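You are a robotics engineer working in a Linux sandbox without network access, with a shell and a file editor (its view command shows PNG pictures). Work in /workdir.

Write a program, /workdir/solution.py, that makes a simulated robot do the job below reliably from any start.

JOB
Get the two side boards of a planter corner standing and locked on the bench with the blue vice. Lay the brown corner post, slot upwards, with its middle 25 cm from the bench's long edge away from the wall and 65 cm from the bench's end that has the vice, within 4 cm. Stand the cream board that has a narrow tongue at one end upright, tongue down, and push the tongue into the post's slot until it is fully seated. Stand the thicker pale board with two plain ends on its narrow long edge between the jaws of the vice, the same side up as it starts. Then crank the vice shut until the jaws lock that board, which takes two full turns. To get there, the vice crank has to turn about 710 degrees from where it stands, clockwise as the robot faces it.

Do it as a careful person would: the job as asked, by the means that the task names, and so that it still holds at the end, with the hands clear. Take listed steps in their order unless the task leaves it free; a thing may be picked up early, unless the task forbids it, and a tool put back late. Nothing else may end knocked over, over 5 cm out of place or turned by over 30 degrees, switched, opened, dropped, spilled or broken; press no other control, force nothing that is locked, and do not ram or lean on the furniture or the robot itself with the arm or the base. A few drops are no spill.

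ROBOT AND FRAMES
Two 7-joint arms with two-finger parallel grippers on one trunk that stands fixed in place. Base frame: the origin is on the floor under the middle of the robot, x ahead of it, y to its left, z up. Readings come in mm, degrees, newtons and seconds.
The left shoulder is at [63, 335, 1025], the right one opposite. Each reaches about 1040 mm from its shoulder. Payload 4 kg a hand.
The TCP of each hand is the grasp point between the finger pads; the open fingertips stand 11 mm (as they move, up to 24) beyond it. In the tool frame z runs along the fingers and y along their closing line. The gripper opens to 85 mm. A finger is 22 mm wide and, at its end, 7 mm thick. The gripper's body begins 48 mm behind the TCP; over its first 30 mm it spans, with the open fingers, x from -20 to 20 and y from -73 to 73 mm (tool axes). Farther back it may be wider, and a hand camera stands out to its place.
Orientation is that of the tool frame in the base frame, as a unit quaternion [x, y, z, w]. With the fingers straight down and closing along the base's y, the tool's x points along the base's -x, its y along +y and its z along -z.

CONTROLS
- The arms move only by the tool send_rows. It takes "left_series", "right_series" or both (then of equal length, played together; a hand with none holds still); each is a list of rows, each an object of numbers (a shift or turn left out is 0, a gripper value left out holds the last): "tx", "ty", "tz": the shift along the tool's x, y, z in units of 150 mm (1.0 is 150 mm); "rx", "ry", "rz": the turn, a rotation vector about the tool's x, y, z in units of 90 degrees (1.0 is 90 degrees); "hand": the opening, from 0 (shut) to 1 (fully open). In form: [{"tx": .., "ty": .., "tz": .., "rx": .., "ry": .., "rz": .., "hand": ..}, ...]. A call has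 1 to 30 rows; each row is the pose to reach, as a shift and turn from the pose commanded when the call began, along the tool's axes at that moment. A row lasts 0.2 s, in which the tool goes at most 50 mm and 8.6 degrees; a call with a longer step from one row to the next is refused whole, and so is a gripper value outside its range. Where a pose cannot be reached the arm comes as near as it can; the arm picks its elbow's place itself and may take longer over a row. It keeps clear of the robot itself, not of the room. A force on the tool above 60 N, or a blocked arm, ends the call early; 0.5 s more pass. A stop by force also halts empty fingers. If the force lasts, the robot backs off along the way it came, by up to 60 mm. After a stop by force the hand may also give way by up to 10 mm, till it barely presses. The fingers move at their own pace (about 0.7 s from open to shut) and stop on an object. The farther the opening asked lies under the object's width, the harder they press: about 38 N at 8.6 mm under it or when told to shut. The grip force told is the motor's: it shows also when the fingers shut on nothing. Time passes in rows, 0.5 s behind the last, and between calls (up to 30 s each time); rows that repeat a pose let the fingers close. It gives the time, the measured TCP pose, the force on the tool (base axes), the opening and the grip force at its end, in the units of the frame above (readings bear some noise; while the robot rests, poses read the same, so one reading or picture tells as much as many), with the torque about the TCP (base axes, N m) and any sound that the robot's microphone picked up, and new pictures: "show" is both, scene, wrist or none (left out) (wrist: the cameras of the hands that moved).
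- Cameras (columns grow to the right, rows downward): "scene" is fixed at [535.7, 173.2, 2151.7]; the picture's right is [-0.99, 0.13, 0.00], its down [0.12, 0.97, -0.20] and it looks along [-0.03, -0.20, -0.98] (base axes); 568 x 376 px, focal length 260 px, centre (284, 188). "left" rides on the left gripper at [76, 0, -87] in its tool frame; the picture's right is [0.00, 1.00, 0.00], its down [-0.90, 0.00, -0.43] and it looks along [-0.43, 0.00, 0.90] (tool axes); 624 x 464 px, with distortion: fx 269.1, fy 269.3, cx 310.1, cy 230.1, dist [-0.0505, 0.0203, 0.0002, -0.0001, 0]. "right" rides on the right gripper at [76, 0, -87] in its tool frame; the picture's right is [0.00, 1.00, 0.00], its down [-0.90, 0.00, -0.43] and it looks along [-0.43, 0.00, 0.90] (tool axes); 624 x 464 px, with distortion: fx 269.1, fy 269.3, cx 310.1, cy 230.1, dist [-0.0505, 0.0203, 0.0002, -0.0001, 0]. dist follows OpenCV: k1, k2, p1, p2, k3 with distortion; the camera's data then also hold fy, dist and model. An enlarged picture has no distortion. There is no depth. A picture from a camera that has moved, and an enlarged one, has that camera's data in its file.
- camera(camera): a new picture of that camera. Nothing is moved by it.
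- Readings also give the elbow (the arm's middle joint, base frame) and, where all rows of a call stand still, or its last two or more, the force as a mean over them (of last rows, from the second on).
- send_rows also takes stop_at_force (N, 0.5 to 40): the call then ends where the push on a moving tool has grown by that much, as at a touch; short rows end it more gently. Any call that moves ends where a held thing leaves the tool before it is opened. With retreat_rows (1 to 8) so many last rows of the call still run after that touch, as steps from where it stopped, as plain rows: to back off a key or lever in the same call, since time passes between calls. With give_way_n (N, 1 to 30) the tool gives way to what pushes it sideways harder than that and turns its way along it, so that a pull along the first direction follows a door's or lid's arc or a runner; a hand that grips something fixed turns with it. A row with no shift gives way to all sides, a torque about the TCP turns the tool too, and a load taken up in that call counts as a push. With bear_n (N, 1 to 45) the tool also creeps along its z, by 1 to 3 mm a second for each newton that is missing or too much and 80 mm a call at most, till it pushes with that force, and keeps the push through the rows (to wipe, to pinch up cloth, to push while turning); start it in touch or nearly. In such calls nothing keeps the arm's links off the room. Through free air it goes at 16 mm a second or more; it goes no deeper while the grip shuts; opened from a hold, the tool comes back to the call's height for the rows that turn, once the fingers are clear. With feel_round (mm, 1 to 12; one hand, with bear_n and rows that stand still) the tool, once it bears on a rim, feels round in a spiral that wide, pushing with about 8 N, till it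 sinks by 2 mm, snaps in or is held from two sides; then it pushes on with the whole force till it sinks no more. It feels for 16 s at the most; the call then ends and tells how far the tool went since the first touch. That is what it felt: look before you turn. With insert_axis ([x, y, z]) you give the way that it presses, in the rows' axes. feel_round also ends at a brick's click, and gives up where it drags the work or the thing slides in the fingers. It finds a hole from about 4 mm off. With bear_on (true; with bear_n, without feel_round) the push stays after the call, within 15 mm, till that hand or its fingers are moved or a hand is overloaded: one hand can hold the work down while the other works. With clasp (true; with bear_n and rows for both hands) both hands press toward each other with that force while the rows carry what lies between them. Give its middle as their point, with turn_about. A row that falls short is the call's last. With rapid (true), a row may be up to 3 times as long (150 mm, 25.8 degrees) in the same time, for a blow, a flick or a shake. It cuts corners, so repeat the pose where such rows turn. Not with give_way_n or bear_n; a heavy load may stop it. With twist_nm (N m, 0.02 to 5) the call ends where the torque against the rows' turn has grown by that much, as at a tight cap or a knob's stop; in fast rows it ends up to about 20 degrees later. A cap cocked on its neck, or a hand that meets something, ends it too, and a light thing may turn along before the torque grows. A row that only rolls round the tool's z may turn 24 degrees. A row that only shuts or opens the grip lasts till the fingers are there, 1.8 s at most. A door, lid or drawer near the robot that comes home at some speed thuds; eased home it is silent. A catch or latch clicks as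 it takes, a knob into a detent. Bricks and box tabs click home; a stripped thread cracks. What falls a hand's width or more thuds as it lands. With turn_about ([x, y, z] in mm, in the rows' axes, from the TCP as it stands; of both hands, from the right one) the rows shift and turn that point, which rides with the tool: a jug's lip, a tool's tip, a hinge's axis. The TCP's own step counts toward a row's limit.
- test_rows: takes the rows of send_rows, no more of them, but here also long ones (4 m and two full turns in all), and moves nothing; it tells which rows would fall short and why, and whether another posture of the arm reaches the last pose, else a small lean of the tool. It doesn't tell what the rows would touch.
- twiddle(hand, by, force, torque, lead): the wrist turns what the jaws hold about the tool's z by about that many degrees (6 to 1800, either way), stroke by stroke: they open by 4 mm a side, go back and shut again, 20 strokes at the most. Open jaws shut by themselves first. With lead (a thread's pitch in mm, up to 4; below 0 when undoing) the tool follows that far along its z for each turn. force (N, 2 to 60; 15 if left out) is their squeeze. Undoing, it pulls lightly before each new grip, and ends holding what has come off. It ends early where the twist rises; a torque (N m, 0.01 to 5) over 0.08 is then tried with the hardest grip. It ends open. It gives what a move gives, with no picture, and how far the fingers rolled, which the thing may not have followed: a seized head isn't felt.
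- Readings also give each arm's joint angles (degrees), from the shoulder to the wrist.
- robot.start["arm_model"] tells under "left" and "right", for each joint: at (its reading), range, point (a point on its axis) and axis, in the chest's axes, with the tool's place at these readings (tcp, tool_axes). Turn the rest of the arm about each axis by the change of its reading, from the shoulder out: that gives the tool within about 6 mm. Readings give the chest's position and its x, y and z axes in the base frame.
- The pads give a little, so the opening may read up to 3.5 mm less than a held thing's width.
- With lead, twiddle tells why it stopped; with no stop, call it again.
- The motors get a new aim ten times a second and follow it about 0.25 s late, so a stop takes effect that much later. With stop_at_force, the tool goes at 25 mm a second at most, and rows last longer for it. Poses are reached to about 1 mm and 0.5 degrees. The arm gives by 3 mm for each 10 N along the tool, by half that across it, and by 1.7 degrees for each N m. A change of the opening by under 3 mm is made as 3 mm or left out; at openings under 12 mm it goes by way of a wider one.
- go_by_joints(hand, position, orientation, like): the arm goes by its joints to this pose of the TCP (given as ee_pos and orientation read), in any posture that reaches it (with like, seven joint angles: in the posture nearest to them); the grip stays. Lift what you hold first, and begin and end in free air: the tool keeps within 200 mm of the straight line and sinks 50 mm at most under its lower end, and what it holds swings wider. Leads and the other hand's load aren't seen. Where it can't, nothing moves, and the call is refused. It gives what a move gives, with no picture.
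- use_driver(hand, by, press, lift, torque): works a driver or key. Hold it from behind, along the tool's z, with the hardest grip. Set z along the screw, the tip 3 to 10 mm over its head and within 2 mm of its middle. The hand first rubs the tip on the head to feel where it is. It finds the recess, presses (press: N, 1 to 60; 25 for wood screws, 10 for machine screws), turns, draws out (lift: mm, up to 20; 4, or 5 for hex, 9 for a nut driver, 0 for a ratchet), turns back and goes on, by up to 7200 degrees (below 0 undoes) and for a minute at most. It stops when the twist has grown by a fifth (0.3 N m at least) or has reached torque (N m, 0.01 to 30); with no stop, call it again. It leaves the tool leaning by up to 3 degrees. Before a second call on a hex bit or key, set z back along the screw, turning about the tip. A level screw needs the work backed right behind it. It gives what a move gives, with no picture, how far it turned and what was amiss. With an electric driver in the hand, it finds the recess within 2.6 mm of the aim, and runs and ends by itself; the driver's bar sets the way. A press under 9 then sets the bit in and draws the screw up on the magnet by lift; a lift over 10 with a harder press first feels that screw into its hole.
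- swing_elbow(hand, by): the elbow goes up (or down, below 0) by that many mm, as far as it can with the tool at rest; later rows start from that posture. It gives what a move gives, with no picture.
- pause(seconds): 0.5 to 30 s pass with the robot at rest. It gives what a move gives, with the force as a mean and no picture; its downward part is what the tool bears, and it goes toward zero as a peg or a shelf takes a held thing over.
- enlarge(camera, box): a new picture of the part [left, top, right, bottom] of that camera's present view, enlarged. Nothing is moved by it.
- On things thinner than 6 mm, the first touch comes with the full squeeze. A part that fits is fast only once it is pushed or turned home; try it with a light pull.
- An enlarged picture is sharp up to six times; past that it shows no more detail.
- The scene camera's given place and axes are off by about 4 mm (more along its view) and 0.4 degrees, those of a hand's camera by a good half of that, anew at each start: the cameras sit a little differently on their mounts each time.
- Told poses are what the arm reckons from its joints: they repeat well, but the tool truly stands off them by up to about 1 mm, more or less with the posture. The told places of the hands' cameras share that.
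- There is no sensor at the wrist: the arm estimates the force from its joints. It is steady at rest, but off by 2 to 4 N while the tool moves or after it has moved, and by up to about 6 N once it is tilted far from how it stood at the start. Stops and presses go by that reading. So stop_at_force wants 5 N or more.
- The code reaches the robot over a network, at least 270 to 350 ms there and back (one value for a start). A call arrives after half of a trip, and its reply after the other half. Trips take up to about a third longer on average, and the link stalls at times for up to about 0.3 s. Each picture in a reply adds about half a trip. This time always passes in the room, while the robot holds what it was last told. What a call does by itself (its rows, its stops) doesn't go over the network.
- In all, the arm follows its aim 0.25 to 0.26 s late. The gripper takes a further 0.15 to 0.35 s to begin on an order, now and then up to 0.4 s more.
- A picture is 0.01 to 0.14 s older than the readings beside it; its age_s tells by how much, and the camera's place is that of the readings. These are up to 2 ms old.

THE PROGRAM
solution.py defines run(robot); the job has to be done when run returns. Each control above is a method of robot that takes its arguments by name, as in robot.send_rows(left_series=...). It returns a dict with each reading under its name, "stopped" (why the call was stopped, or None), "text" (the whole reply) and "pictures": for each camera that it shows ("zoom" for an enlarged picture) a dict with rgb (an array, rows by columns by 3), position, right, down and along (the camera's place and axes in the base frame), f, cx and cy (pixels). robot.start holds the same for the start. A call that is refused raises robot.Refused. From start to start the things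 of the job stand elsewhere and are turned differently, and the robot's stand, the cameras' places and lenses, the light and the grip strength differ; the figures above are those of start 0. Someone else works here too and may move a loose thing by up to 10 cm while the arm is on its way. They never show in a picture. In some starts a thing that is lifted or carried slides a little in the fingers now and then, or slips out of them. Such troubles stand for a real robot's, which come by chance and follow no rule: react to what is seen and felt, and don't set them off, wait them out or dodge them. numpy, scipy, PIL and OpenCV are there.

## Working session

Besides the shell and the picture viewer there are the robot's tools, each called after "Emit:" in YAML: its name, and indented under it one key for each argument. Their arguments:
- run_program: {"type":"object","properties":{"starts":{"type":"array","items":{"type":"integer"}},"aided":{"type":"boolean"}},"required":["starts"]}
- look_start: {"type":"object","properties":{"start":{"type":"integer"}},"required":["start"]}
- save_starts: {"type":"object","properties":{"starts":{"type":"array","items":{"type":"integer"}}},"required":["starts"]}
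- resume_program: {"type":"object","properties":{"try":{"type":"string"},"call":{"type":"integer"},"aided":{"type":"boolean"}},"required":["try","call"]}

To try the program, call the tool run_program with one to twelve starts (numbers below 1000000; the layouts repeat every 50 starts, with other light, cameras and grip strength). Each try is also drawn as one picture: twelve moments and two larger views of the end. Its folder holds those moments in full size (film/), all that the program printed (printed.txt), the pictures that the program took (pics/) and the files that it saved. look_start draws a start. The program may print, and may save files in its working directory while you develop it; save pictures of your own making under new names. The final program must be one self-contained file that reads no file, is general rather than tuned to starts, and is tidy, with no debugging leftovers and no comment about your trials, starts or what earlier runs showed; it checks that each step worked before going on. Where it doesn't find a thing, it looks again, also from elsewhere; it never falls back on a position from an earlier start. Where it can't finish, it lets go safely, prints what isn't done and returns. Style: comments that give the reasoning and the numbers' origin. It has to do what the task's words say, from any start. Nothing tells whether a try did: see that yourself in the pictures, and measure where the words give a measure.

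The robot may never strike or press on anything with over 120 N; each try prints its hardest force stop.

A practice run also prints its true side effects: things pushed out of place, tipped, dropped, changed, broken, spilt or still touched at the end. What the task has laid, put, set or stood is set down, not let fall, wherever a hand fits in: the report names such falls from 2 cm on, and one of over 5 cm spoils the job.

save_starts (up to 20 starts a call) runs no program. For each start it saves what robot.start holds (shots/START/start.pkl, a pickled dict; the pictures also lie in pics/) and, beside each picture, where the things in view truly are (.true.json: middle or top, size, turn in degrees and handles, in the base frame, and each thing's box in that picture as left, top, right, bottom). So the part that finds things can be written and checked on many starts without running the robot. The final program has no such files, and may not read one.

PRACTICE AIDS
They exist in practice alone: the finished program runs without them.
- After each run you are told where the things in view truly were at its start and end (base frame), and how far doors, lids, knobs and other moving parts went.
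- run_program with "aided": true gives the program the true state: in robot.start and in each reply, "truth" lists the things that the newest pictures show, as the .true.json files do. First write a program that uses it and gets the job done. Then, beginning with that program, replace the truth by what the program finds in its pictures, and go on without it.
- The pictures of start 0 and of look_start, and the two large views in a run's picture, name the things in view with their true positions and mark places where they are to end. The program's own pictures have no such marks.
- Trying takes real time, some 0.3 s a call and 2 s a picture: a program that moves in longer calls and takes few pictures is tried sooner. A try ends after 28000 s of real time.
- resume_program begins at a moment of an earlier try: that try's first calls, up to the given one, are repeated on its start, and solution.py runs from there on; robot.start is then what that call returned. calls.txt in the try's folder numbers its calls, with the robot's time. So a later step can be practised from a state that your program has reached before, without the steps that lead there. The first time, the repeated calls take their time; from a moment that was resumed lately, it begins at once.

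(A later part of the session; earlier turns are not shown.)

Emit:
run_program:
  starts: [1,2,4,5,6,7]
  aided: true

```text
start 1: the program ran to its end; ended at 367 s after 146 calls; force stops 0; side effects: none; picture: runs/016_start1/film.png
truly, at the start (base frame, mm): mortised post middle [395.0, 494.0, 882.0], turned 164.0 degrees; joinery bench top top [198.0, 976.0, 850.0], turned -45.0 degrees; tenoned rail middle [101.0, 598.0, 865.0], turned -53.0 degrees; mortise top [395.0, 494.0, 875.0], turned 164.0 degrees; door rail middle [515.0, 857.0, 885.0], turned -64.0 degrees; vice jaws top [577.0, 252.0, 900.0], turned -45.0 degrees; vice crank middle [445.0, 120.0, 974.0], turned to 0.0 degrees (shut 0.0, open 1800.0); vice jaw middle [542.0, 216.0, 930.0], slid to 0.0 (shut 0.0, open 50.0)
truly, at the end (base frame, mm): mortised post middle [357.0, 642.0, 882.0], turned -165.0 degrees; joinery bench top top [198.0, 976.0, 850.0], turned -45.0 degrees; tenoned rail middle [357.0, 642.0, 976.0], turned -120.0 degrees; mortise top [357.0, 642.0, 875.0], turned -165.0 degrees; door rail middle [585.0, 258.0, 935.0], turned 135.0 degrees; vice crank middle [441.0, 124.0, 974.0], turned to 713.4 degrees (shut 0.0, open 1800.0)
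truly, parts that move: vice crank turns from 0 (shut) to 1800 (open) degrees: 0 at the start, 0 to 713.4 on the way, 713.4 at the end; vice jaw slides from 0 (shut) to 50 (open) mm: 0 at the start, 0 to 19.8 on the way, 19.8 at the end; radio volume knob turns from 0 (shut) to 270 (open) degrees: 0 at the start, 0 to 0 on the way, 0 at the end; radio tuning knob turns from 0 (shut) to 270 (open) degrees: 0 at the start, 0 to 0 on the way, 0 at the end; wax warmer switch turns from 0 (shut) to 90 (open) degrees: 0 at the start, 0 to 0 on the way, 0 at the end
Trying again: the plain board is not where it was.
The job is done.
plbL3.0 t15 x-103 drag h0 | pobL1.6 t0 x0 h30 | toSL1.3 t35 x-15 h95 | plVL2.7 t30 x-5 h60 | crank left 0.5 [0.42, -0.0, -0.91] sim 366 s, 146 calls, 32 pics

start 2: the program ran to its end; ended at 540 s after 159 calls; force stops 0; side effects: vice rail tipped; picture: runs/016_start2/film.png
truly, at the start (base frame, mm): mortised post middle [643.0, 17.0, 882.0], turned -96.0 degrees; joinery bench top top [830.0, 500.0, 850.0], turned -90.0 degrees; tenoned rail middle [767.0, 276.0, 865.0], turned -76.0 degrees; mortise top [643.0, 17.0, 875.0], turned -96.0 degrees; door rail middle [917.0, -1.0, 885.0], turned 89.0 degrees; vice jaws top [586.0, -280.0, 900.0], turned -90.0 degrees; vice crank middle [399.0, -280.0, 974.0], turned to 0.0 degrees (shut 0.0, open 1800.0); vice jaw middle [536.0, -280.0, 930.0], slid to 0.0 (shut 0.0, open 50.0)
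truly, at the end (base frame, mm): mortised post middle [707.0, 152.0, 882.0], turned -60.0 degrees; joinery bench top top [830.0, 500.0, 850.0], turned -90.0 degrees; tenoned rail middle [767.0, 276.0, 865.0], turned -76.0 degrees; mortise top [707.0, 152.0, 875.0], turned -60.0 degrees; door rail middle [833.0, -59.0, 872.0], turned 37.0 degrees; vice jaws top [586.0, -280.0, 900.0], turned -90.0 degrees; vice crank middle [399.0, -280.0, 974.0], turned to 0.0 degrees (shut 0.0, open 1800.0)
truly, parts that move: vice crank turns from 0 (shut) to 1800 (open) degrees: 0 at the start, 0 to 0 on the way, 0 at the end; vice jaw slides from 0 (shut) to 50 (open) mm: 0 at the start, 0 to 0 on the way, 0 at the end; radio tuning knob turns from 0 (shut) to 270 (open) degrees: 0 at the start, 0 to 0 on the way, 0 at the end; radio volume knob turns from 0 (shut) to 270 (open) degrees: 0 at the start, 0 to 0 on the way, 0 at the end; wax warmer switch turns from 0 (shut) to 90 (open) degrees: 0 at the start, 0 to 0 on the way, 0 at the end
Trying again: the right arm fell short by 18 mm.
Giving up: the plain board is nowhere to be seen.
Not done: seat the tongued board, stand the plain board in the vice, lock the vice.
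plbR8.8 t30 x-7 l35 drag h0 | pobL5.0 t-15 x0 h95 sim 540 s, 159 calls, 48 pics

start 4: the program ran to its end; ended at 753 s after 284 calls; force stops 0; side effects: none; picture: runs/016_start4/film.png
truly, at the start (base frame, mm): mortised post middle [677.0, 329.0, 882.0], turned -83.0 degrees; joinery bench top top [830.0, 550.0, 850.0], turned -90.0 degrees; tenoned rail middle [634.0, 633.0, 865.0], turned -57.0 degrees; mortise top [677.0, 329.0, 875.0], turned -83.0 degrees; door rail middle [856.0, 159.0, 885.0], turned 121.0 degrees; vice jaws top [586.0, -230.0, 900.0], turned -90.0 degrees; vice crank middle [399.0, -230.0, 974.0], turned to 0.0 degrees (shut 0.0, open 1800.0); vice jaw middle [536.0, -230.0, 930.0], slid to 0.0 (shut 0.0, open 50.0)
truly, at the end (base frame, mm): mortised post middle [683.0, 198.0, 882.0], turned -76.0 degrees; joinery bench top top [830.0, 550.0, 850.0], turned -90.0 degrees; tenoned rail middle [557.0, 650.0, 865.0], turned -60.0 degrees; mortise top [683.0, 198.0, 875.0], turned -76.0 degrees; door rail middle [588.0, 24.0, 885.0], turned 141.0 degrees; vice jaws top [586.0, -230.0, 900.0], turned -90.0 degrees; vice crank middle [399.0, -230.0, 974.0], turned to 0.0 degrees (shut 0.0, open 1800.0); wax warmer switch middle [757.0, 740.0, 893.0], turned to 0.0 degrees (shut 0.0, open 90.0)
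truly, parts that move: vice crank turns from 0 (shut) to 1800 (open) degrees: 0 at the start, 0 to 0 on the way, 0 at the end; vice jaw slides from 0 (shut) to 50 (open) mm: 0 at the start, 0 to 0 on the way, 0 at the end; wax warmer switch turns from 0 (shut) to 90 (open) degrees: 0 at the start, 0 to 0 on the way, 0 at the end; radio volume knob turns from 0 (shut) to 270 (open) degrees: 0 at the start, 0 to 0 on the way, 0 at the end; radio tuning knob turns from 0 (shut) to 270 (open) degrees: 0 at the start, 0 to 0 on the way, 0 at the end
Trying again: the left arm fell short by 13 mm.
Trying again: the left arm fell short by 13 mm.
Trying again: the left arm fell short by 11 mm.
Trying again: the tongued board is not where it was.
Trying again: the left arm fell short by 15 mm.
Trying again: the left arm fell short by 14 mm.
Trying again: the left arm fell short by 12 mm.
Not done: seat the tongued board, stand the plain board in the vice, lock the vice.
pobL6.5 t0 x0 h30 | plbL4.0 t-45 x8 h95 | toSL1.4 t35 x-15 h95 | toSL1.8 t45 x-16 h135 | toSL2.0 t55 x-18 h95 | toSL2.5 t35 x-15 h95 | tobL1.9 t0 x0 h30 | toSL1.2 t35 x-15 h95 | toSL1.4 t45 x-16 h95 | toSL2.1 t55 x-18 h95 sim 752 s, 284 calls, 76 pics

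start 5: the program ran to its end; ended at 761 s after 317 calls; force stops 0; side effects: none; picture: runs/016_start5/film.png
truly, at the start (base frame, mm): mortised post middle [660.0, -120.0, 882.0], turned -169.0 degrees; joinery bench top top [780.0, 450.0, 850.0], turned -90.0 degrees; tenoned rail middle [695.0, 336.0, 865.0], turned 119.0 degrees; mortise top [660.0, -120.0, 875.0], turned -169.0 degrees; door rail middle [865.0, 30.0, 885.0], turned -168.0 degrees; vice jaws top [536.0, -330.0, 900.0], turned -90.0 degrees; vice crank middle [349.0, -330.0, 974.0], turned to 0.0 degrees (shut 0.0, open 1800.0); vice jaw middle [486.0, -330.0, 930.0], slid to 0.0 (shut 0.0, open 50.0)
truly, at the end (base frame, mm): mortised post middle [643.0, 114.0, 882.0], turned -165.0 degrees; joinery bench top top [780.0, 450.0, 850.0], turned -90.0 degrees; tenoned rail middle [639.0, 365.0, 865.0], turned 42.0 degrees; mortise top [643.0, 114.0, 875.0], turned -165.0 degrees; door rail middle [865.0, 30.0, 885.0], turned -168.0 degrees; vice jaws top [536.0, -330.0, 900.0], turned -90.0 degrees; vice crank middle [349.0, -330.0, 974.0], turned to 0.0 degrees (shut 0.0, open 1800.0); wax warmer plug middle [828.0, 310.0, 980.0], turned -90.0 degrees; wax warmer cord middle [811.0, 379.0, 870.0]
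truly, parts that move: vice crank turns from 0 (shut) to 1800 (open) degrees: 0 at the start, 0 to 0 on the way, 0 at the end; vice jaw slides from 0 (shut) to 50 (open) mm: 0 at the start, 0 to 0 on the way, 0 at the end; radio tuning knob turns from 0 (shut) to 270 (open) degrees: 0 at the start, 0 to 0 on the way, 0 at the end; radio volume knob turns from 0 (shut) to 270 (open) degrees: 0 at the start, 0 to 0 on the way, 0 at the end; wax warmer switch turns from 0 (shut) to 90 (open) degrees: 0 at the start, 0 to 0 on the way, 0 at the end
Trying again: the post is not where it was.
Trying again: the left arm fell short by 12 mm.
Trying again: the left arm fell short by 13 mm.
Trying again: the left hand was stopped (stopped in row 18 (left hand): the held thing left the tool; the commanded pose is now the measured one).
Trying again: the left arm fell short by 12 mm.
Trying again: the left arm fell short by 13 mm.
Trying again: the left arm fell short by 12 mm.
Not done: seat the tongued board, stand the plain board in the vice, lock the vice.
pobR4.9 t30 x-1 h95 | pobR4.9 t30 x-1 h95 | tobL1.3 t0 x0 h30 | toSL1.3 t35 x-15 h30 | toSL1.8 t45 x-16 h30 | toSL2.5 t45 x-51 h30 | toSL0.8 t35 x-15 h30 | toSL1.5 t45 x-16 h30 | tobL0.7 t0 x0 h30 | toSL0.9 t35 x-15 h30 sim 761 s, 317 calls, 77 pics

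start 6: the program ran to its end; ended at 236 s after 75 calls; force stops 0; side effects: vice rail tipped; picture: runs/016_start6/film.png
truly, at the start (base frame, mm): mortised post middle [574.0, -142.0, 882.0], turned -124.0 degrees; joinery bench top top [780.0, 350.0, 850.0], turned -90.0 degrees; tenoned rail middle [524.0, 403.0, 865.0], turned 62.0 degrees; mortise top [574.0, -142.0, 875.0], turned -124.0 degrees; door rail middle [918.0, -193.0, 885.0], turned 85.0 degrees; vice jaws top [536.0, -430.0, 900.0], turned -90.0 degrees; vice crank middle [349.0, -430.0, 974.0], turned to 0.0 degrees (shut 0.0, open 1800.0); vice jaw middle [486.0, -430.0, 930.0], slid to 0.0 (shut 0.0, open 50.0)
truly, at the end (base frame, mm): mortised post middle [574.0, -142.0, 882.0], turned -124.0 degrees; joinery bench top top [780.0, 350.0, 850.0], turned -90.0 degrees; tenoned rail middle [524.0, 403.0, 865.0], turned 62.0 degrees; mortise top [574.0, -142.0, 875.0], turned -124.0 degrees; door rail middle [770.0, -229.0, 872.0], turned 8.0 degrees; vice jaws top [536.0, -430.0, 900.0], turned -90.0 degrees; vice crank middle [349.0, -430.0, 974.0], turned to 0.0 degrees (shut 0.0, open 1800.0)
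truly, parts that move: vice crank turns from 0 (shut) to 1800 (open) degrees: 0 at the start, 0 to 0 on the way, 0 at the end; vice jaw slides from 0 (shut) to 50 (open) mm: 0 at the start, 0 to 0 on the way, 0 at the end; wax warmer switch turns from 0 (shut) to 90 (open) degrees: 0 at the start, 0 to 0 on the way, 0 at the end; radio tuning knob turns from 0 (shut) to 270 (open) degrees: 0 at the start, 0 to 0 on the way, 0 at the end; radio volume knob turns from 0 (shut) to 270 (open) degrees: 0 at the start, 0 to 0 on the way, 0 at the end
Trying again: the right arm fell short by 11 mm.
Giving up: the plain board is nowhere to be seen.
Not done: lay the post, seat the tongued board, stand the plain board in the vice, lock the vice.
plbR7.2 t0 x-100 l35 drag h0 sim 236 s, 75 calls, 23 pics

start 7: the program ran to its end; ended at 859 s after 356 calls; force stops 0; side effects: none; picture: runs/016_start7/film.png
truly, at the start (base frame, mm): mortised post middle [500.0, 76.0, 882.0], turned -83.0 degrees; joinery bench top top [830.0, 500.0, 850.0], turned -90.0 degrees; tenoned rail middle [505.0, 601.0, 865.0], turned 88.0 degrees; mortise top [500.0, 76.0, 875.0], turned -83.0 degrees; door rail middle [703.0, 84.0, 885.0], turned -23.0 degrees; vice jaws top [586.0, -280.0, 900.0], turned -90.0 degrees; vice crank middle [399.0, -280.0, 974.0], turned to 0.0 degrees (shut 0.0, open 1800.0); vice jaw middle [536.0, -280.0, 930.0], slid to 0.0 (shut 0.0, open 50.0)
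truly, at the end (base frame, mm): mortised post middle [701.0, 166.0, 882.0], turned -150.0 degrees; joinery bench top top [830.0, 500.0, 850.0], turned -90.0 degrees; tenoned rail middle [502.0, 596.0, 865.0], turned 89.0 degrees; mortise top [701.0, 166.0, 875.0], turned -150.0 degrees; door rail middle [747.0, -96.0, 885.0], turned -2.0 degrees; vice jaws top [586.0, -280.0, 900.0], turned -90.0 degrees; vice crank middle [399.0, -280.0, 974.0], turned to 0.0 degrees (shut 0.0, open 1800.0)
truly, parts that move: vice crank turns from 0 (shut) to 1800 (open) degrees: 0 at the start, 0 to 0 on the way, 0 at the end; vice jaw slides from 0 (shut) to 50 (open) mm: 0 at the start, 0 to 0 on the way, 0 at the end; radio volume knob turns from 0 (shut) to 270 (open) degrees: 0 at the start, 0 to 0 on the way, 0 at the end; radio tuning knob turns from 0 (shut) to 270 (open) degrees: 0 at the start, 0 to 0 on the way, 0 at the end; wax warmer switch turns from 0 (shut) to 90 (open) degrees: 0 at the start, 0 to 0 on the way, 0 at the end; disc drawer slides from 0 (shut) to 359 (open) mm: 0 at the start, 0 to 0 on the way, 0 at the end
Trying again: the left arm fell short by 10 mm.
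Trying again: the left arm fell short by 10 mm.
Trying again: the left arm fell short by 11 mm.
Trying again: the left arm fell short by 10 mm.
Trying again: the left arm fell short by 13 mm.
Trying again: the left arm fell short by 13 mm.
Trying again: the tongued board does not go down into its place.
Trying again: the left arm fell short by 12 mm.
Not done: seat the tongued board, stand the plain board in the vice, lock the vice.
plbR1.9 t-45 x8 h30 | pobL1.5 t15 x0 h30 | toSL0.8 t35 x-15 h30 | toSL1.0 t45 x-16 h30 | toSL1.1 t55 x-18 h30 | toSL1.1 t25 x-14 h30 | toSL1.3 t45 x-51 h30 | toSL1.4 t55 x-53 h30 | toSL1.7 t55 x-83 h30 | toSL1.7 t45 x-81 h30 sim 858 s, 356 calls, 87 pics
```

```bash
cd /workdir; ls; ls dev src; wc -l src/*; cat src/p0_head.py src/p1_geom.py src/p2_things.py
```

```text
dev
pics
runs
shots
solution.py
src
start0
view
dev:
build.sh
c1.py
camchk.py
e1.py
e2.py
e3.py
e4.py
e5.py
e6.py
e7.py
k1.py
lay.py
lg.sh
m1.py
m2.py
m3.py
mk.sh
ortho.py
ov.py
par.sh
r1.py
r2.py
sheet.py
show.py
sol.py
t1.py
t10.py
t11.py
t12.py
t13.py
t14.py
t15.py
t15b.py
t16.py
t17.py
t2.py
t3.py
t4.py
t5.py
t6.py
t7.py
t8.py
t9.py
t_vice.py
viz.py
xlib.py

src:
p0_head.py
p1_geom.py
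p2_things.py
p3_vision.py
p4_world.py
p5_arm.py
p6_plan.py
p7_survey.py
p8_job.py
   14 src/p0_head.py
  147 src/p1_geom.py
   84 src/p2_things.py
  293 src/p3_vision.py
   85 src/p4_world.py
  242 src/p5_arm.py
  386 src/p6_plan.py
  149 src/p7_survey.py
  259 src/p8_job.py
 1659 total
"""Set up the planter corner: lay the post, seat the tongued board, clamp the plain board.

All poses are 4x4 matrices in the robot's base frame; lengths are mm and angles degrees.
"""
import functools
import heapq
import itertools
from dataclasses import dataclass, replace

import cv2
import numpy as np
from scipy import fft, ndimage
from scipy.spatial.transform import Rotation


# ---------------------------------------------------------------------------- geometry

BEVEL = 2.0     # of the boards' edges


def shift(x=0.0, y=0.0, z=0.0):
    pose = np.eye(4)
    pose[:3, 3] = x, y, z
    return pose


def turn(x=0.0, y=0.0, z=0.0):
    """The turn by the rotation vector (x, y, z)."""
    pose = np.eye(4)
    pose[:3, :3] = cv2.Rodrigues(np.radians([float(x), float(y), float(z)]))[0]
    return pose


def invert(pose):
    inverse = np.eye(4)
    inverse[:3, :3] = pose[:3, :3].T
    inverse[:3, 3] = -pose[:3, :3].T @ pose[:3, 3]
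    return inverse


def apply(pose, points):
    return np.asarray(points, float) @ pose[:3, :3].T + pose[:3, 3]


def place_of(pose):
    return pose[:3, 3]


def turn_of(pose):
    return Rotation.from_matrix(pose[:3, :3]).as_rotvec(degrees=True)


def heading(vector):
    return np.degrees(np.arctan2(vector[1], vector[0]))


def wrap(angle, period=360.0):
    return (angle + period / 2) % period - period / 2


def apart(a, b):
    """Distance and angle between two poses."""
    cosine = (np.sum(a[:3, :3] * b[:3, :3]) - 1) / 2
    return np.linalg.norm(a[:3, 3] - b[:3, 3]), np.degrees(np.arccos(np.clip(cosine, -1, 1)))


def line(a, b, step=30.0, angle=7.0):
    """Evenly spaced poses after a, up to b, at most step and angle apart.

    The turn is split into one about the vertical and the rest, so a level y axis (the line
    along which the fingers close) stays level all the way.
    """
    yaw = wrap(heading(b[:, 1]) - heading(a[:, 1]))
    rest = turn_of(invert(turn(z=yaw) @ a) @ b)
    turned = np.linalg.norm(a[:3, :3] @ rest + (0, 0, yaw))
    count = max(1, int(np.ceil(max(apart(a, b)[0] / step, turned / angle))))
    poses = []
    for share in np.arange(1, count + 1) / count:
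        poses.append(turn(z=yaw * share) @ a @ turn(*rest * share))
        poses[-1][:3, 3] = place_of(a) + share * (place_of(b) - place_of(a))
    return poses


def through(poses, step=30.0, angle=7.0):
    return [pose for a, b in zip(poses, poses[1:]) for pose in line(a, b, step, angle)]


def box_edges(box):
    """The twelve edges of a box (x0, x1, y0, y1, z0, z1)."""
    corners = list(itertools.product(box[0:2], box[2:4], box[4:6]))
    return [(corners[i], corners[i | bit]) for i in range(8) for bit in (1, 2, 4) if not i & bit]


def bevel_edges(box, bevel):
    """Both rims of the bevel on each edge of a box, and the normals of the facets that meet there."""
    middle = np.reshape(box, (3, 2)).mean(1)
    for edge in np.array(box_edges(box), float):
        first, second = [normal for normal in np.diag(np.sign(edge.mean(0) - middle)) if normal.any()]
        yield (*edge - bevel * second, first, first + second)
        yield (*edge - bevel * first, second, first + second)


class Shape:
    """A rigid thing: boxes that fill it, and marks along the edges by which a camera knows it."""

    def __init__(self, boxes, edges=None, spacing=6.0):
        boxes = np.array(boxes, float)
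        self.low, self.high = boxes[:, 0::2], boxes[:, 1::2]
        self.size = self.high.max(0) - self.low.min(0)
        marks = []
        for a, b, *facets in edges or [edge for box in boxes for edge in box_edges(box)]:
            length = np.linalg.norm(np.subtract(b, a))
            direction = np.subtract(b, a) / length
            # Corners are rounded and blurred, so the marks keep 3 mm away from them.
            marks += [(a + step * direction, direction, *(facets or np.zeros((2, 3))))
                      for step in np.linspace(3, length - 3, int(np.ceil(length / spacing)) + 1)]
        self.marks, self.mark_directions, *self.facets = np.transpose(marks, (1, 0, 2))

    def mark_weights(self, pose, eye):
        """How clearly each mark should show from the eye: 0 where the thing itself hides it."""
        rays = apply(invert(pose), eye) - self.marks
        first, second = ((normals * rays).sum(1) > 0 for normals in self.facets)
        # A bevel's rim is plain to see on the outline, and faint between two facets in view.
        bevelled = self.facets[0].any()
        weights = np.where(first & second, 0.3, first | second) if bevelled else 1.0
        return weights * ~self.hides(pose, eye, apply(pose, self.marks), -BEVEL if bevelled else -0.4)

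    def skin(self):
        """Points all over the surface, less than half the thinnest board apart."""
        skin = []
        for low, high in zip(self.low, self.high):
            points = np.array(list(itertools.product(
                *(np.linspace(a, b, int((b - a) // 14) + 2) for a, b in zip(low, high)))))
            skin.append(points[((points == low) | (points == high)).any(1)])
        return np.vstack(skin)

    def distance(self, pose, points):
        """Each point's distance from the thing; below zero inside it."""
        local = apply(invert(pose), points).T
        distance = np.full(len(points), np.inf)
        for low, high in zip(self.low, self.high):
            beyond = np.maximum(low[:, None] - local, local - high[:, None])
            outside = np.sqrt((np.maximum(beyond, 0) ** 2).sum(0))
            distance = np.minimum(distance, outside + np.minimum(beyond.max(0), 0))
        return distance

    def hides(self, pose, eye, points, grow):
        """Whether the thing, grown all round, lies between the eye and each point."""
        back = invert(pose)
        start = apply(back, eye)
        rays = (apply(back, points) - start)[:, None] + 1e-9
        a, b = (self.low - grow - start) / rays, (self.high + grow - start) / rays
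        enter, leave = np.minimum(a, b).max(2), np.maximum(a, b).min(2)
        return ((enter < leave) & (enter > 0) & (enter < 1)).any(1)


def rectangle(x0, x1, y0, y1, z):
    corners = [(x0, y0, z), (x1, y0, z), (x1, y1, z), (x0, y1, z)]
    return list(zip(corners, corners[1:] + corners[:1]))


# ---------------------------------------------------------------------------- the things
# Sizes were measured in close pictures from several sides. Where things stand is found anew
# in every run.

BENCH_Z = 850.0
BENCH_DEPTH = 750.0
BENCH_LENGTH = 2000.0
# The bench, about the corner of its top by the vice: x toward the wall, y along the front edge.
BENCH = Shape([(0, BENCH_DEPTH, 0, BENCH_LENGTH, -BENCH_Z, 0)],
              [((0, 0, 0), (0, 1300, 0)), ((0, 0, 0), (BENCH_DEPTH, 0, 0))])

# The parts, each about the middle of its bounding box, x along its length and z up as it
# first lies. The slot is in the post's top; the tongue is at the cream board's +x end.
POST_BOX = (-150, 150, -40, 40, -32.5, 32.5)
SLOT_RIM = rectangle(-20, 20, -10, 10, 32.5)
POST = Shape([POST_BOX], box_edges(POST_BOX) + 2 * SLOT_RIM)
SLOT = Shape([POST_BOX], [((-90, y, 32.5), (90, y, 32.5)) for y in (-40, 40)] + 4 * SLOT_RIM, spacing=3.0)
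SHOULDER = 61.0
TONGUE_TIP = 99.0
BOARD_BOX = (-99, SHOULDER, -28, 28, -15, 15)
TONGUE_BOX = (SHOULDER, TONGUE_TIP, -20, 20, -10, 10)
TONGUED = Shape([BOARD_BOX, TONGUE_BOX], [*bevel_edges(BOARD_BOX, BEVEL), *bevel_edges(TONGUE_BOX, BEVEL)], 4.0)
PLAIN_BOX = (-130, 130, -22.5, 22.5, -35, 35)
PLAIN = Shape([PLAIN_BOX], [*bevel_edges(PLAIN_BOX, BEVEL)])
# How their tops differ from the bench in light, red and yellow (see View).
COLOURS = {POST: (0.02, 0.075, 0.055), TONGUED: (0.28, -0.055, -0.09), PLAIN: (0.24, -0.045, -0.065)}
NAMES = {POST: "post", TONGUED: "tongued board", PLAIN: "plain board"}

# The open vice, about the point of the bench top under the middle of its gap, x along the
# screw and away from the crank.
VICE_BED = 50.0
VICE_TOP = 107.0
VICE_BASE = (-130, 102, -78, 78, 0, VICE_BED)
FIXED_LINER = (32.5, 42.5, -84, 84, VICE_BED, VICE_TOP)
MOVING_LINER = (-42.5, -32.5, -84, 84, VICE_BED, VICE_TOP)
JAWS = [(42.5, 103, -79, 79, VICE_BED, VICE_TOP - 3), (-66, -42.5, -79, 79, VICE_BED, VICE_TOP - 3)]
SCREW = [(-130, -106, -27, 27, VICE_BED, 100), (-169, -66, -14, 14, 61, 89)]
VICE = Shape([VICE_BASE, FIXED_LINER, MOVING_LINER, *JAWS, *SCREW],
             [edge for box in (VICE_BASE, FIXED_LINER, MOVING_LINER, *JAWS) for edge in box_edges(box)])

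# The crank, in the vice's frame: its axis' height, its radius, and all that its arm sweeps.
CRANK_Z = 75.0
CRANK_RADIUS = 85.0
CRANK_SWEEP = Shape([(-181, -131, -100, 100, CRANK_Z - 100, CRANK_Z + 100)])
HANDLE_WIDTH = 24.0


def handle_pose(vice, angle):
    """The middle of the handle, with the crank turned that far clockwise from the top."""
    return vice @ shift(-221, 0, CRANK_Z) @ turn(x=angle) @ shift(z=CRANK_RADIUS) @ turn(x=-angle)


def fingertip(opening):
    """How far the fingertips stand beyond the TCP.

    They ride on 57 mm links: 11 mm when open and 24 mm at most, as the gripper's data say.
    """
    return np.sqrt(57.0 ** 2 - (opening / 2 - 5.8) ** 2) - 32.6


@functools.lru_cache(maxsize=None)
def fingers(opening):
    """Both fingers in the tool frame: plate, its thicker back, and the links that carry it."""
    half, tip = opening / 2, fingertip(opening)
    finger = [(-11, 11, half, half + 7, tip - 38, tip),
              (-8, 8, half + 7, half + 13, tip - 38, tip - 7),
              (-18, 18, half, half + 32, -48, tip - 38)]
    return Shape(finger + [(x0, x1, -y1, -y0, z0, z1) for x0, x1, y0, y1, z0, z1 in finger])


# The rest of the hand, from the gripper's data and a picture taken by the other hand.
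OPEN = 85
CAMERA_PLACE = (76, 0, -87)
PALM_BOXES = [(-20, 20, -74, 74, -92, -48), (-38, 38, -38, 38, -165, -92), (-56, -38, -18, 18, -120, -82)]
PALM = Shape(PALM_BOXES)
HAND = Shape(PALM_BOXES + [(38, 102, -25, 25, -125, -82)])      # with its camera

# What a hand camera sees of the open fingers: the dark pad's rim and the grey plate behind it.
FINGER_EDGES = [((11, 44.5, -25), (11, 44.5, 11)), ((11, 49.5, -25), (11, 49.5, 11)),
                ((-11, 42.5, -25), (-11, 42.5, 11)), ((-11, 42.5, 11), (11, 42.5, 11)),
                ((11, 41, 9), (11, 51, 9)), ((11, 43, -25), (11, 51, -25))]
FINGERTIPS = Shape([(-11, 11, 42.5, 49.5, -25, 11), (-11, 11, -49.5, -42.5, -25, 11)],
                   [*FINGER_EDGES, *np.multiply(FINGER_EDGES, (1, -1, 1))], spacing=1.5)
```

```bash
cd /workdir; cat src/p5_arm.py
```

```text
# ---------------------------------------------------------------------------- the arms

# Free travel happens with the TCP this high. It may sink by 50 mm there, and the tallest thing
# is the seated board, at 225 mm over the bench.
TRAVEL_Z = BENCH_Z + 370
HAND_LENGTH = 310.0     # from the wrist to the TCP
WRIST_REACH = 730.0     # from the shoulder to the wrist, stretched
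LINK_RADIUS = 55.0


class Trouble(Exception):
    """A step failed in a way that a new look and a new plan may mend."""


def hand_pose(x, y, z, yaw, tilt):
    """Fingers down, then tilted toward yaw. The camera is on the side that yaw points to."""
    return shift(x, y, z) @ turn(z=yaw) @ turn(x=180) @ turn(y=tilt)


class Chain:
    """An arm's joints. Rows move them by the least change, which is foreseen here."""

    def __init__(self, start, side):
        model = start["arm_model"][side]
        chest = shift(*start["chest position"])
        chest[:3, :3] = np.transpose(start["chest axes"])
        tool = shift(*model["tcp"])
        tool[:3, :3] = Rotation.from_matrix(np.transpose(model["tool_axes"])).as_matrix()
        self.tool = chest @ tool
        self.zero = np.array(model["at"], float)
        self.low, self.high = np.transpose(model["range"])
        self.points = apply(chest, model["point"])
        self.axes = np.array(model["axis"]) @ chest[:3, :3].T
        self.axes /= np.linalg.norm(self.axes, axis=1)[:, None]
        self.twists = np.zeros((7, 4, 4))
        self.twists[:, :3, :3] = np.cross(np.eye(3), self.axes[:, None])
        self.twists[:, :3, 3] = np.cross(self.points, self.axes)
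        self.squares = self.twists @ self.twists
        self.shoulder = np.array([*self.points[0, :2], self.points[1, 2]])
        self.column = Shape([(-55, 55, -55, 55, -300, 400)])    # its base and upright upper arm
        self.solved = {}

    def forward(self, joints):
        """For rows of joint angles: the tool's pose, and each joint's point and axis."""
        angles = np.radians(joints - self.zero)[..., None, None]
        frames = np.eye(4) + np.sin(angles) * self.twists + (1 - np.cos(angles)) * self.squares
        for k in range(1, 7):
            frames[:, k] = frames[:, k - 1] @ frames[:, k]
        turns = frames[..., :3, :3]
        points = (turns @ self.points[..., None])[..., 0] + frames[..., :3, 3]
        return frames[:, 6] @ self.tool, points, (turns @ self.axes[..., None])[..., 0]

    def settle(self, joints, pose, rounds):
        """Damped least squares toward a pose; the joints, and whether each row got there."""
        for _ in range(rounds):
            tool, points, axes = self.forward(joints)
            rest = pose[:3, :3] @ tool[:, :3, :3].transpose(0, 2, 1)
            error = np.hstack([(place_of(pose) - tool[:, :3, 3]) / HAND_LENGTH,
                               (rest - rest.transpose(0, 2, 1))[:, [2, 0, 1], [1, 2, 0]] / 2])
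            levers = (tool[:, None, :3, 3] - points) / HAND_LENGTH
            slopes = np.concatenate([np.cross(axes, levers), axes], 2)
            normal = slopes.transpose(0, 2, 1) @ slopes + 1e-3 * np.eye(6)
            step = np.degrees(slopes @ np.linalg.solve(normal, error[..., None]))[..., 0]
            step /= np.maximum(1, np.abs(step).max(1, keepdims=True) / 25)
            joints = np.clip(joints + step, self.low, self.high)
        return joints, (np.linalg.norm(error, axis=1) < 0.02) & (np.trace(rest, axis1=1, axis2=2) > 2)

    def postures(self, pose):
        """Elbow-up postures that reach a pose, with the elbow swung more or less to a side."""
        key = pose.round(2).tobytes()
        if key not in self.solved:
            toward = self.axes[0, 2] * heading(apply(pose, (0, 0, -HAND_LENGTH)) - self.shoulder)
            seeds = [(toward - swing, 25, swing, 75, 0, 60, roll)
                     for swing in (0, -35, 35, -70, 70) for roll in (-120, 0, 120)]
            joints, reached = self.settle(np.array(seeds, float), pose, 14)
            self.solved[key] = joints[reached]
        return self.solved[key]

    def trace(self, joints, poses):
        """Follow the poses from several postures; the tracks of those that get through."""
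        tracks = np.empty((len(joints), 0, 7))
        for pose in poses:
            if not len(joints):
                break
            moved, reached = self.settle(joints, pose, 3)
            # At a limit, or where a joint has to race, the real arm leaves the foreseen way.
            reached &= (self.room(moved).min(1) > 3) & (np.abs(moved - joints).max(1) < 45)
            joints = moved[reached]
            tracks = np.concatenate([tracks[reached], joints[:, None]], 1)
        return tracks

    def room(self, joints):
        return np.minimum(joints - self.low, self.high - joints)

    def spine(self, track):
        """Points along the links from the upper arm to the hand, for each posture of a track."""
        tool, points, _ = self.forward(track)
        ends = [points[:, 1], points[:, 3], points[:, 5], tool[:, :3, 3] - 200 * tool[:, :3, 2]]
        return np.vstack([a + share * (b - a) for a, b in zip(ends, ends[1:])
                          for share in (0.4, 0.6, 0.8, 1)])

    def stretch(self, pose):
        return np.linalg.norm(apply(pose, (0, 0, -HAND_LENGTH)) - self.shoulder)

    def reaches(self, pose):
        return 260 < self.stretch(pose) < WRIST_REACH - 6 and len(self.postures(pose)) > 0

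    def in_reach(self, pose):
        """The pose, moved level as little as it takes for the elbow to be well inside its range."""
        wrist = apply(pose, (0, 0, -HAND_LENGTH)) - self.shoulder
        radius = np.hypot(*wrist[:2])
        limits = np.sqrt(np.maximum(np.square((290, WRIST_REACH - 15)) - wrist[2] ** 2, 0))
        return shift(*wrist[:2] * (np.clip(radius, *limits) / radius - 1)) @ pose

    def raised(self, pose):
        """An easy pose at travel height over this one, with the hand rolled the same way."""
        offset = pose[:2, 3] - self.shoulder[:2]
        yaw, radius = heading(offset), np.clip(np.linalg.norm(offset), 400, 580)
        roll = heading(pose[:, 1]) + 90 - yaw
        return (shift(*self.shoulder[:2]) @ turn(z=yaw) @ hand_pose(radius, 0, TRAVEL_Z, 0, 25)
                @ turn(z=-roll))


class Arm(Chain):
    """One arm of the robot, with its latest readings and its camera."""

    def __init__(self, robot, side):
        super().__init__(robot.start, side)
        self.robot, self.side = robot, side
        self.read(robot.start)
        self.mount = invert(self.pose) @ camera_pose(robot.start["pictures"][side])
        self.errors = []

    def read(self, reply):
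        def get(name):
            return reply[f"{self.side}_{name}"]

        self.pose = shift(*get("ee_pos"))
        self.pose[:3, :3] = Rotation.from_quat(get("orientation")).as_matrix()
        self.joints = np.array(get("joint angles"), float)
        self.force = np.array(get("ft_force"), float)
        self.opening = get("gripper_width")
        self.squeeze = get("gripper_force")
        self.stopped = reply.get("stopped")
        return reply

    def rows(self, poses, base):
        steps = [invert(base) @ pose for pose in poses]
        return [dict(zip(("tx", "ty", "tz", "rx", "ry", "rz"),
                         map(float, (*place_of(step) / 150, *turn_of(step) / 90)))) for step in steps]

    def send(self, rows, **options):
        return self.read(self.robot.send_rows(**{f"{self.side}_series": rows}, **options))

    def go(self, *waypoints, step=30.0, **options):
        """Move through the waypoints in straight lines; False if something stopped the hand."""
        poses = through([self.pose, *waypoints], step)
        for first in range(0, len(poses), 30):
            self.send(self.rows(poses[first:first + 30], self.pose), **options)
            if self.stopped:
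                return False
            distance, angle = apart(self.pose, poses[first:first + 30][-1])
            if distance > 8 or angle > 3:
                raise Trouble(f"the {self.side} arm fell short by {distance:.0f} mm")
        return True

    def move(self, *waypoints, step=30.0):
        """Move through what should be free air."""
        if not self.go(*waypoints, step=step):
            raise Trouble(f"the {self.side} hand was stopped ({self.stopped})")

    def feel(self, *waypoints, force=10, step=5.0):
        """Move slowly; True if the hand or its load touched something on the way.

        The force reading is off by up to 4 N in motion, so a touch is 10 N.
        """
        return not self.go(*waypoints, step=step, stop_at_force=force)

    def can_follow(self, waypoints):
        """The robot's own verdict, which knows its body better than the chain does."""
        poses = through([self.pose, *waypoints], 100.0, 25.0)[:30]
        reply = self.robot.test_rows(**{f"{self.side}_series": self.rows(poses, self.pose)})
        return not reply.get(f"{self.side} hand would fall short")

    def set_fingers(self, opening):
        self.send([{"hand": min(1.0, opening / OPEN)}])

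    def rise(self):
        if self.pose[2, 3] < TRAVEL_Z - 10 and not self.go(self.raised(self.pose)):
            raise Trouble(f"the {self.side} hand met something on its way up")

    def travel(self, pose, posture=None):
        """Go by the joints to a raised pose. A long swing is made in stages that keep high."""
        self.rise()
        posture = self.postures(pose)[0] if posture is None else posture
        if np.abs(posture - self.joints).max() < 3:
            return
        for stages in (1, 2, 4):
            try:
                for joints in np.linspace(self.joints, posture, stages + 1)[1:]:
                    aim = self.forward(joints[None])[0][0]
                    aim[2, 3] = max(aim[2, 3], TRAVEL_Z)
                    self.read(self.robot.go_by_joints(
                        hand=self.side, position=place_of(aim).tolist(), like=joints.tolist(),
                        orientation=Rotation.from_matrix(aim[:3, :3]).as_quat().tolist()))
                break
            except self.robot.Refused as refusal:
                print("refused", stages, refusal)
                continue
        if apart(self.pose, pose)[0] > 10:
            raise Trouble(f"the {self.side} arm found no way to its next place")

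    def look(self):
        """A new picture, and the tool's pose at its moment.

        The camera sits some 2 mm and 0.3 degrees off its told place, and the post leaves only
        2.5 mm on either side, so every sight of the open fingertips is used to correct that.
        """
        picture = self.robot.camera(camera=self.side)["pictures"][self.side]
        told = camera_pose(picture)
        self.pose = told @ invert(self.mount)
        if self.opening > OPEN - 1:
            fit = fit_edges(View(picture), FINGERTIPS, self.pose, (7, 7, 7, 0, 0, 1.5), pivot=told)
            if fit.support > 0.7:
                error = invert(told) @ self.pose @ invert(fit.pose) @ told
                self.errors.append([*place_of(error), *turn_of(error)])
        error = np.median(self.errors or [np.zeros(6)], 0)
        hand = [(PALM, self.pose), (fingers(round(min(self.opening, OPEN))), self.pose)]
        return View(picture, shift(*error[:3]) @ turn(*error[3:]), hand)

    def viewpoint(self, target, aside=0.0, back=60.0):
        """A raised pose from which the camera looks at a point of the bench."""
        toward = target[:2] - self.shoulder[:2]
        yaw = heading(toward) + aside
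        radius = np.clip(np.linalg.norm(toward) - back, 320, 620)
        x, y = self.shoulder[:2] + radius * np.array([np.cos(np.radians(yaw)), np.sin(np.radians(yaw))])
        # The camera looks 25 degrees below the fingers, from about 110 mm over the TCP.
        beyond = np.linalg.norm(toward) - radius - 30
        tilt = 25 + np.degrees(np.arctan2(beyond, TRAVEL_Z + 110 - BENCH_Z))
        return hand_pose(x, y, TRAVEL_Z, yaw - aside, tilt)
```

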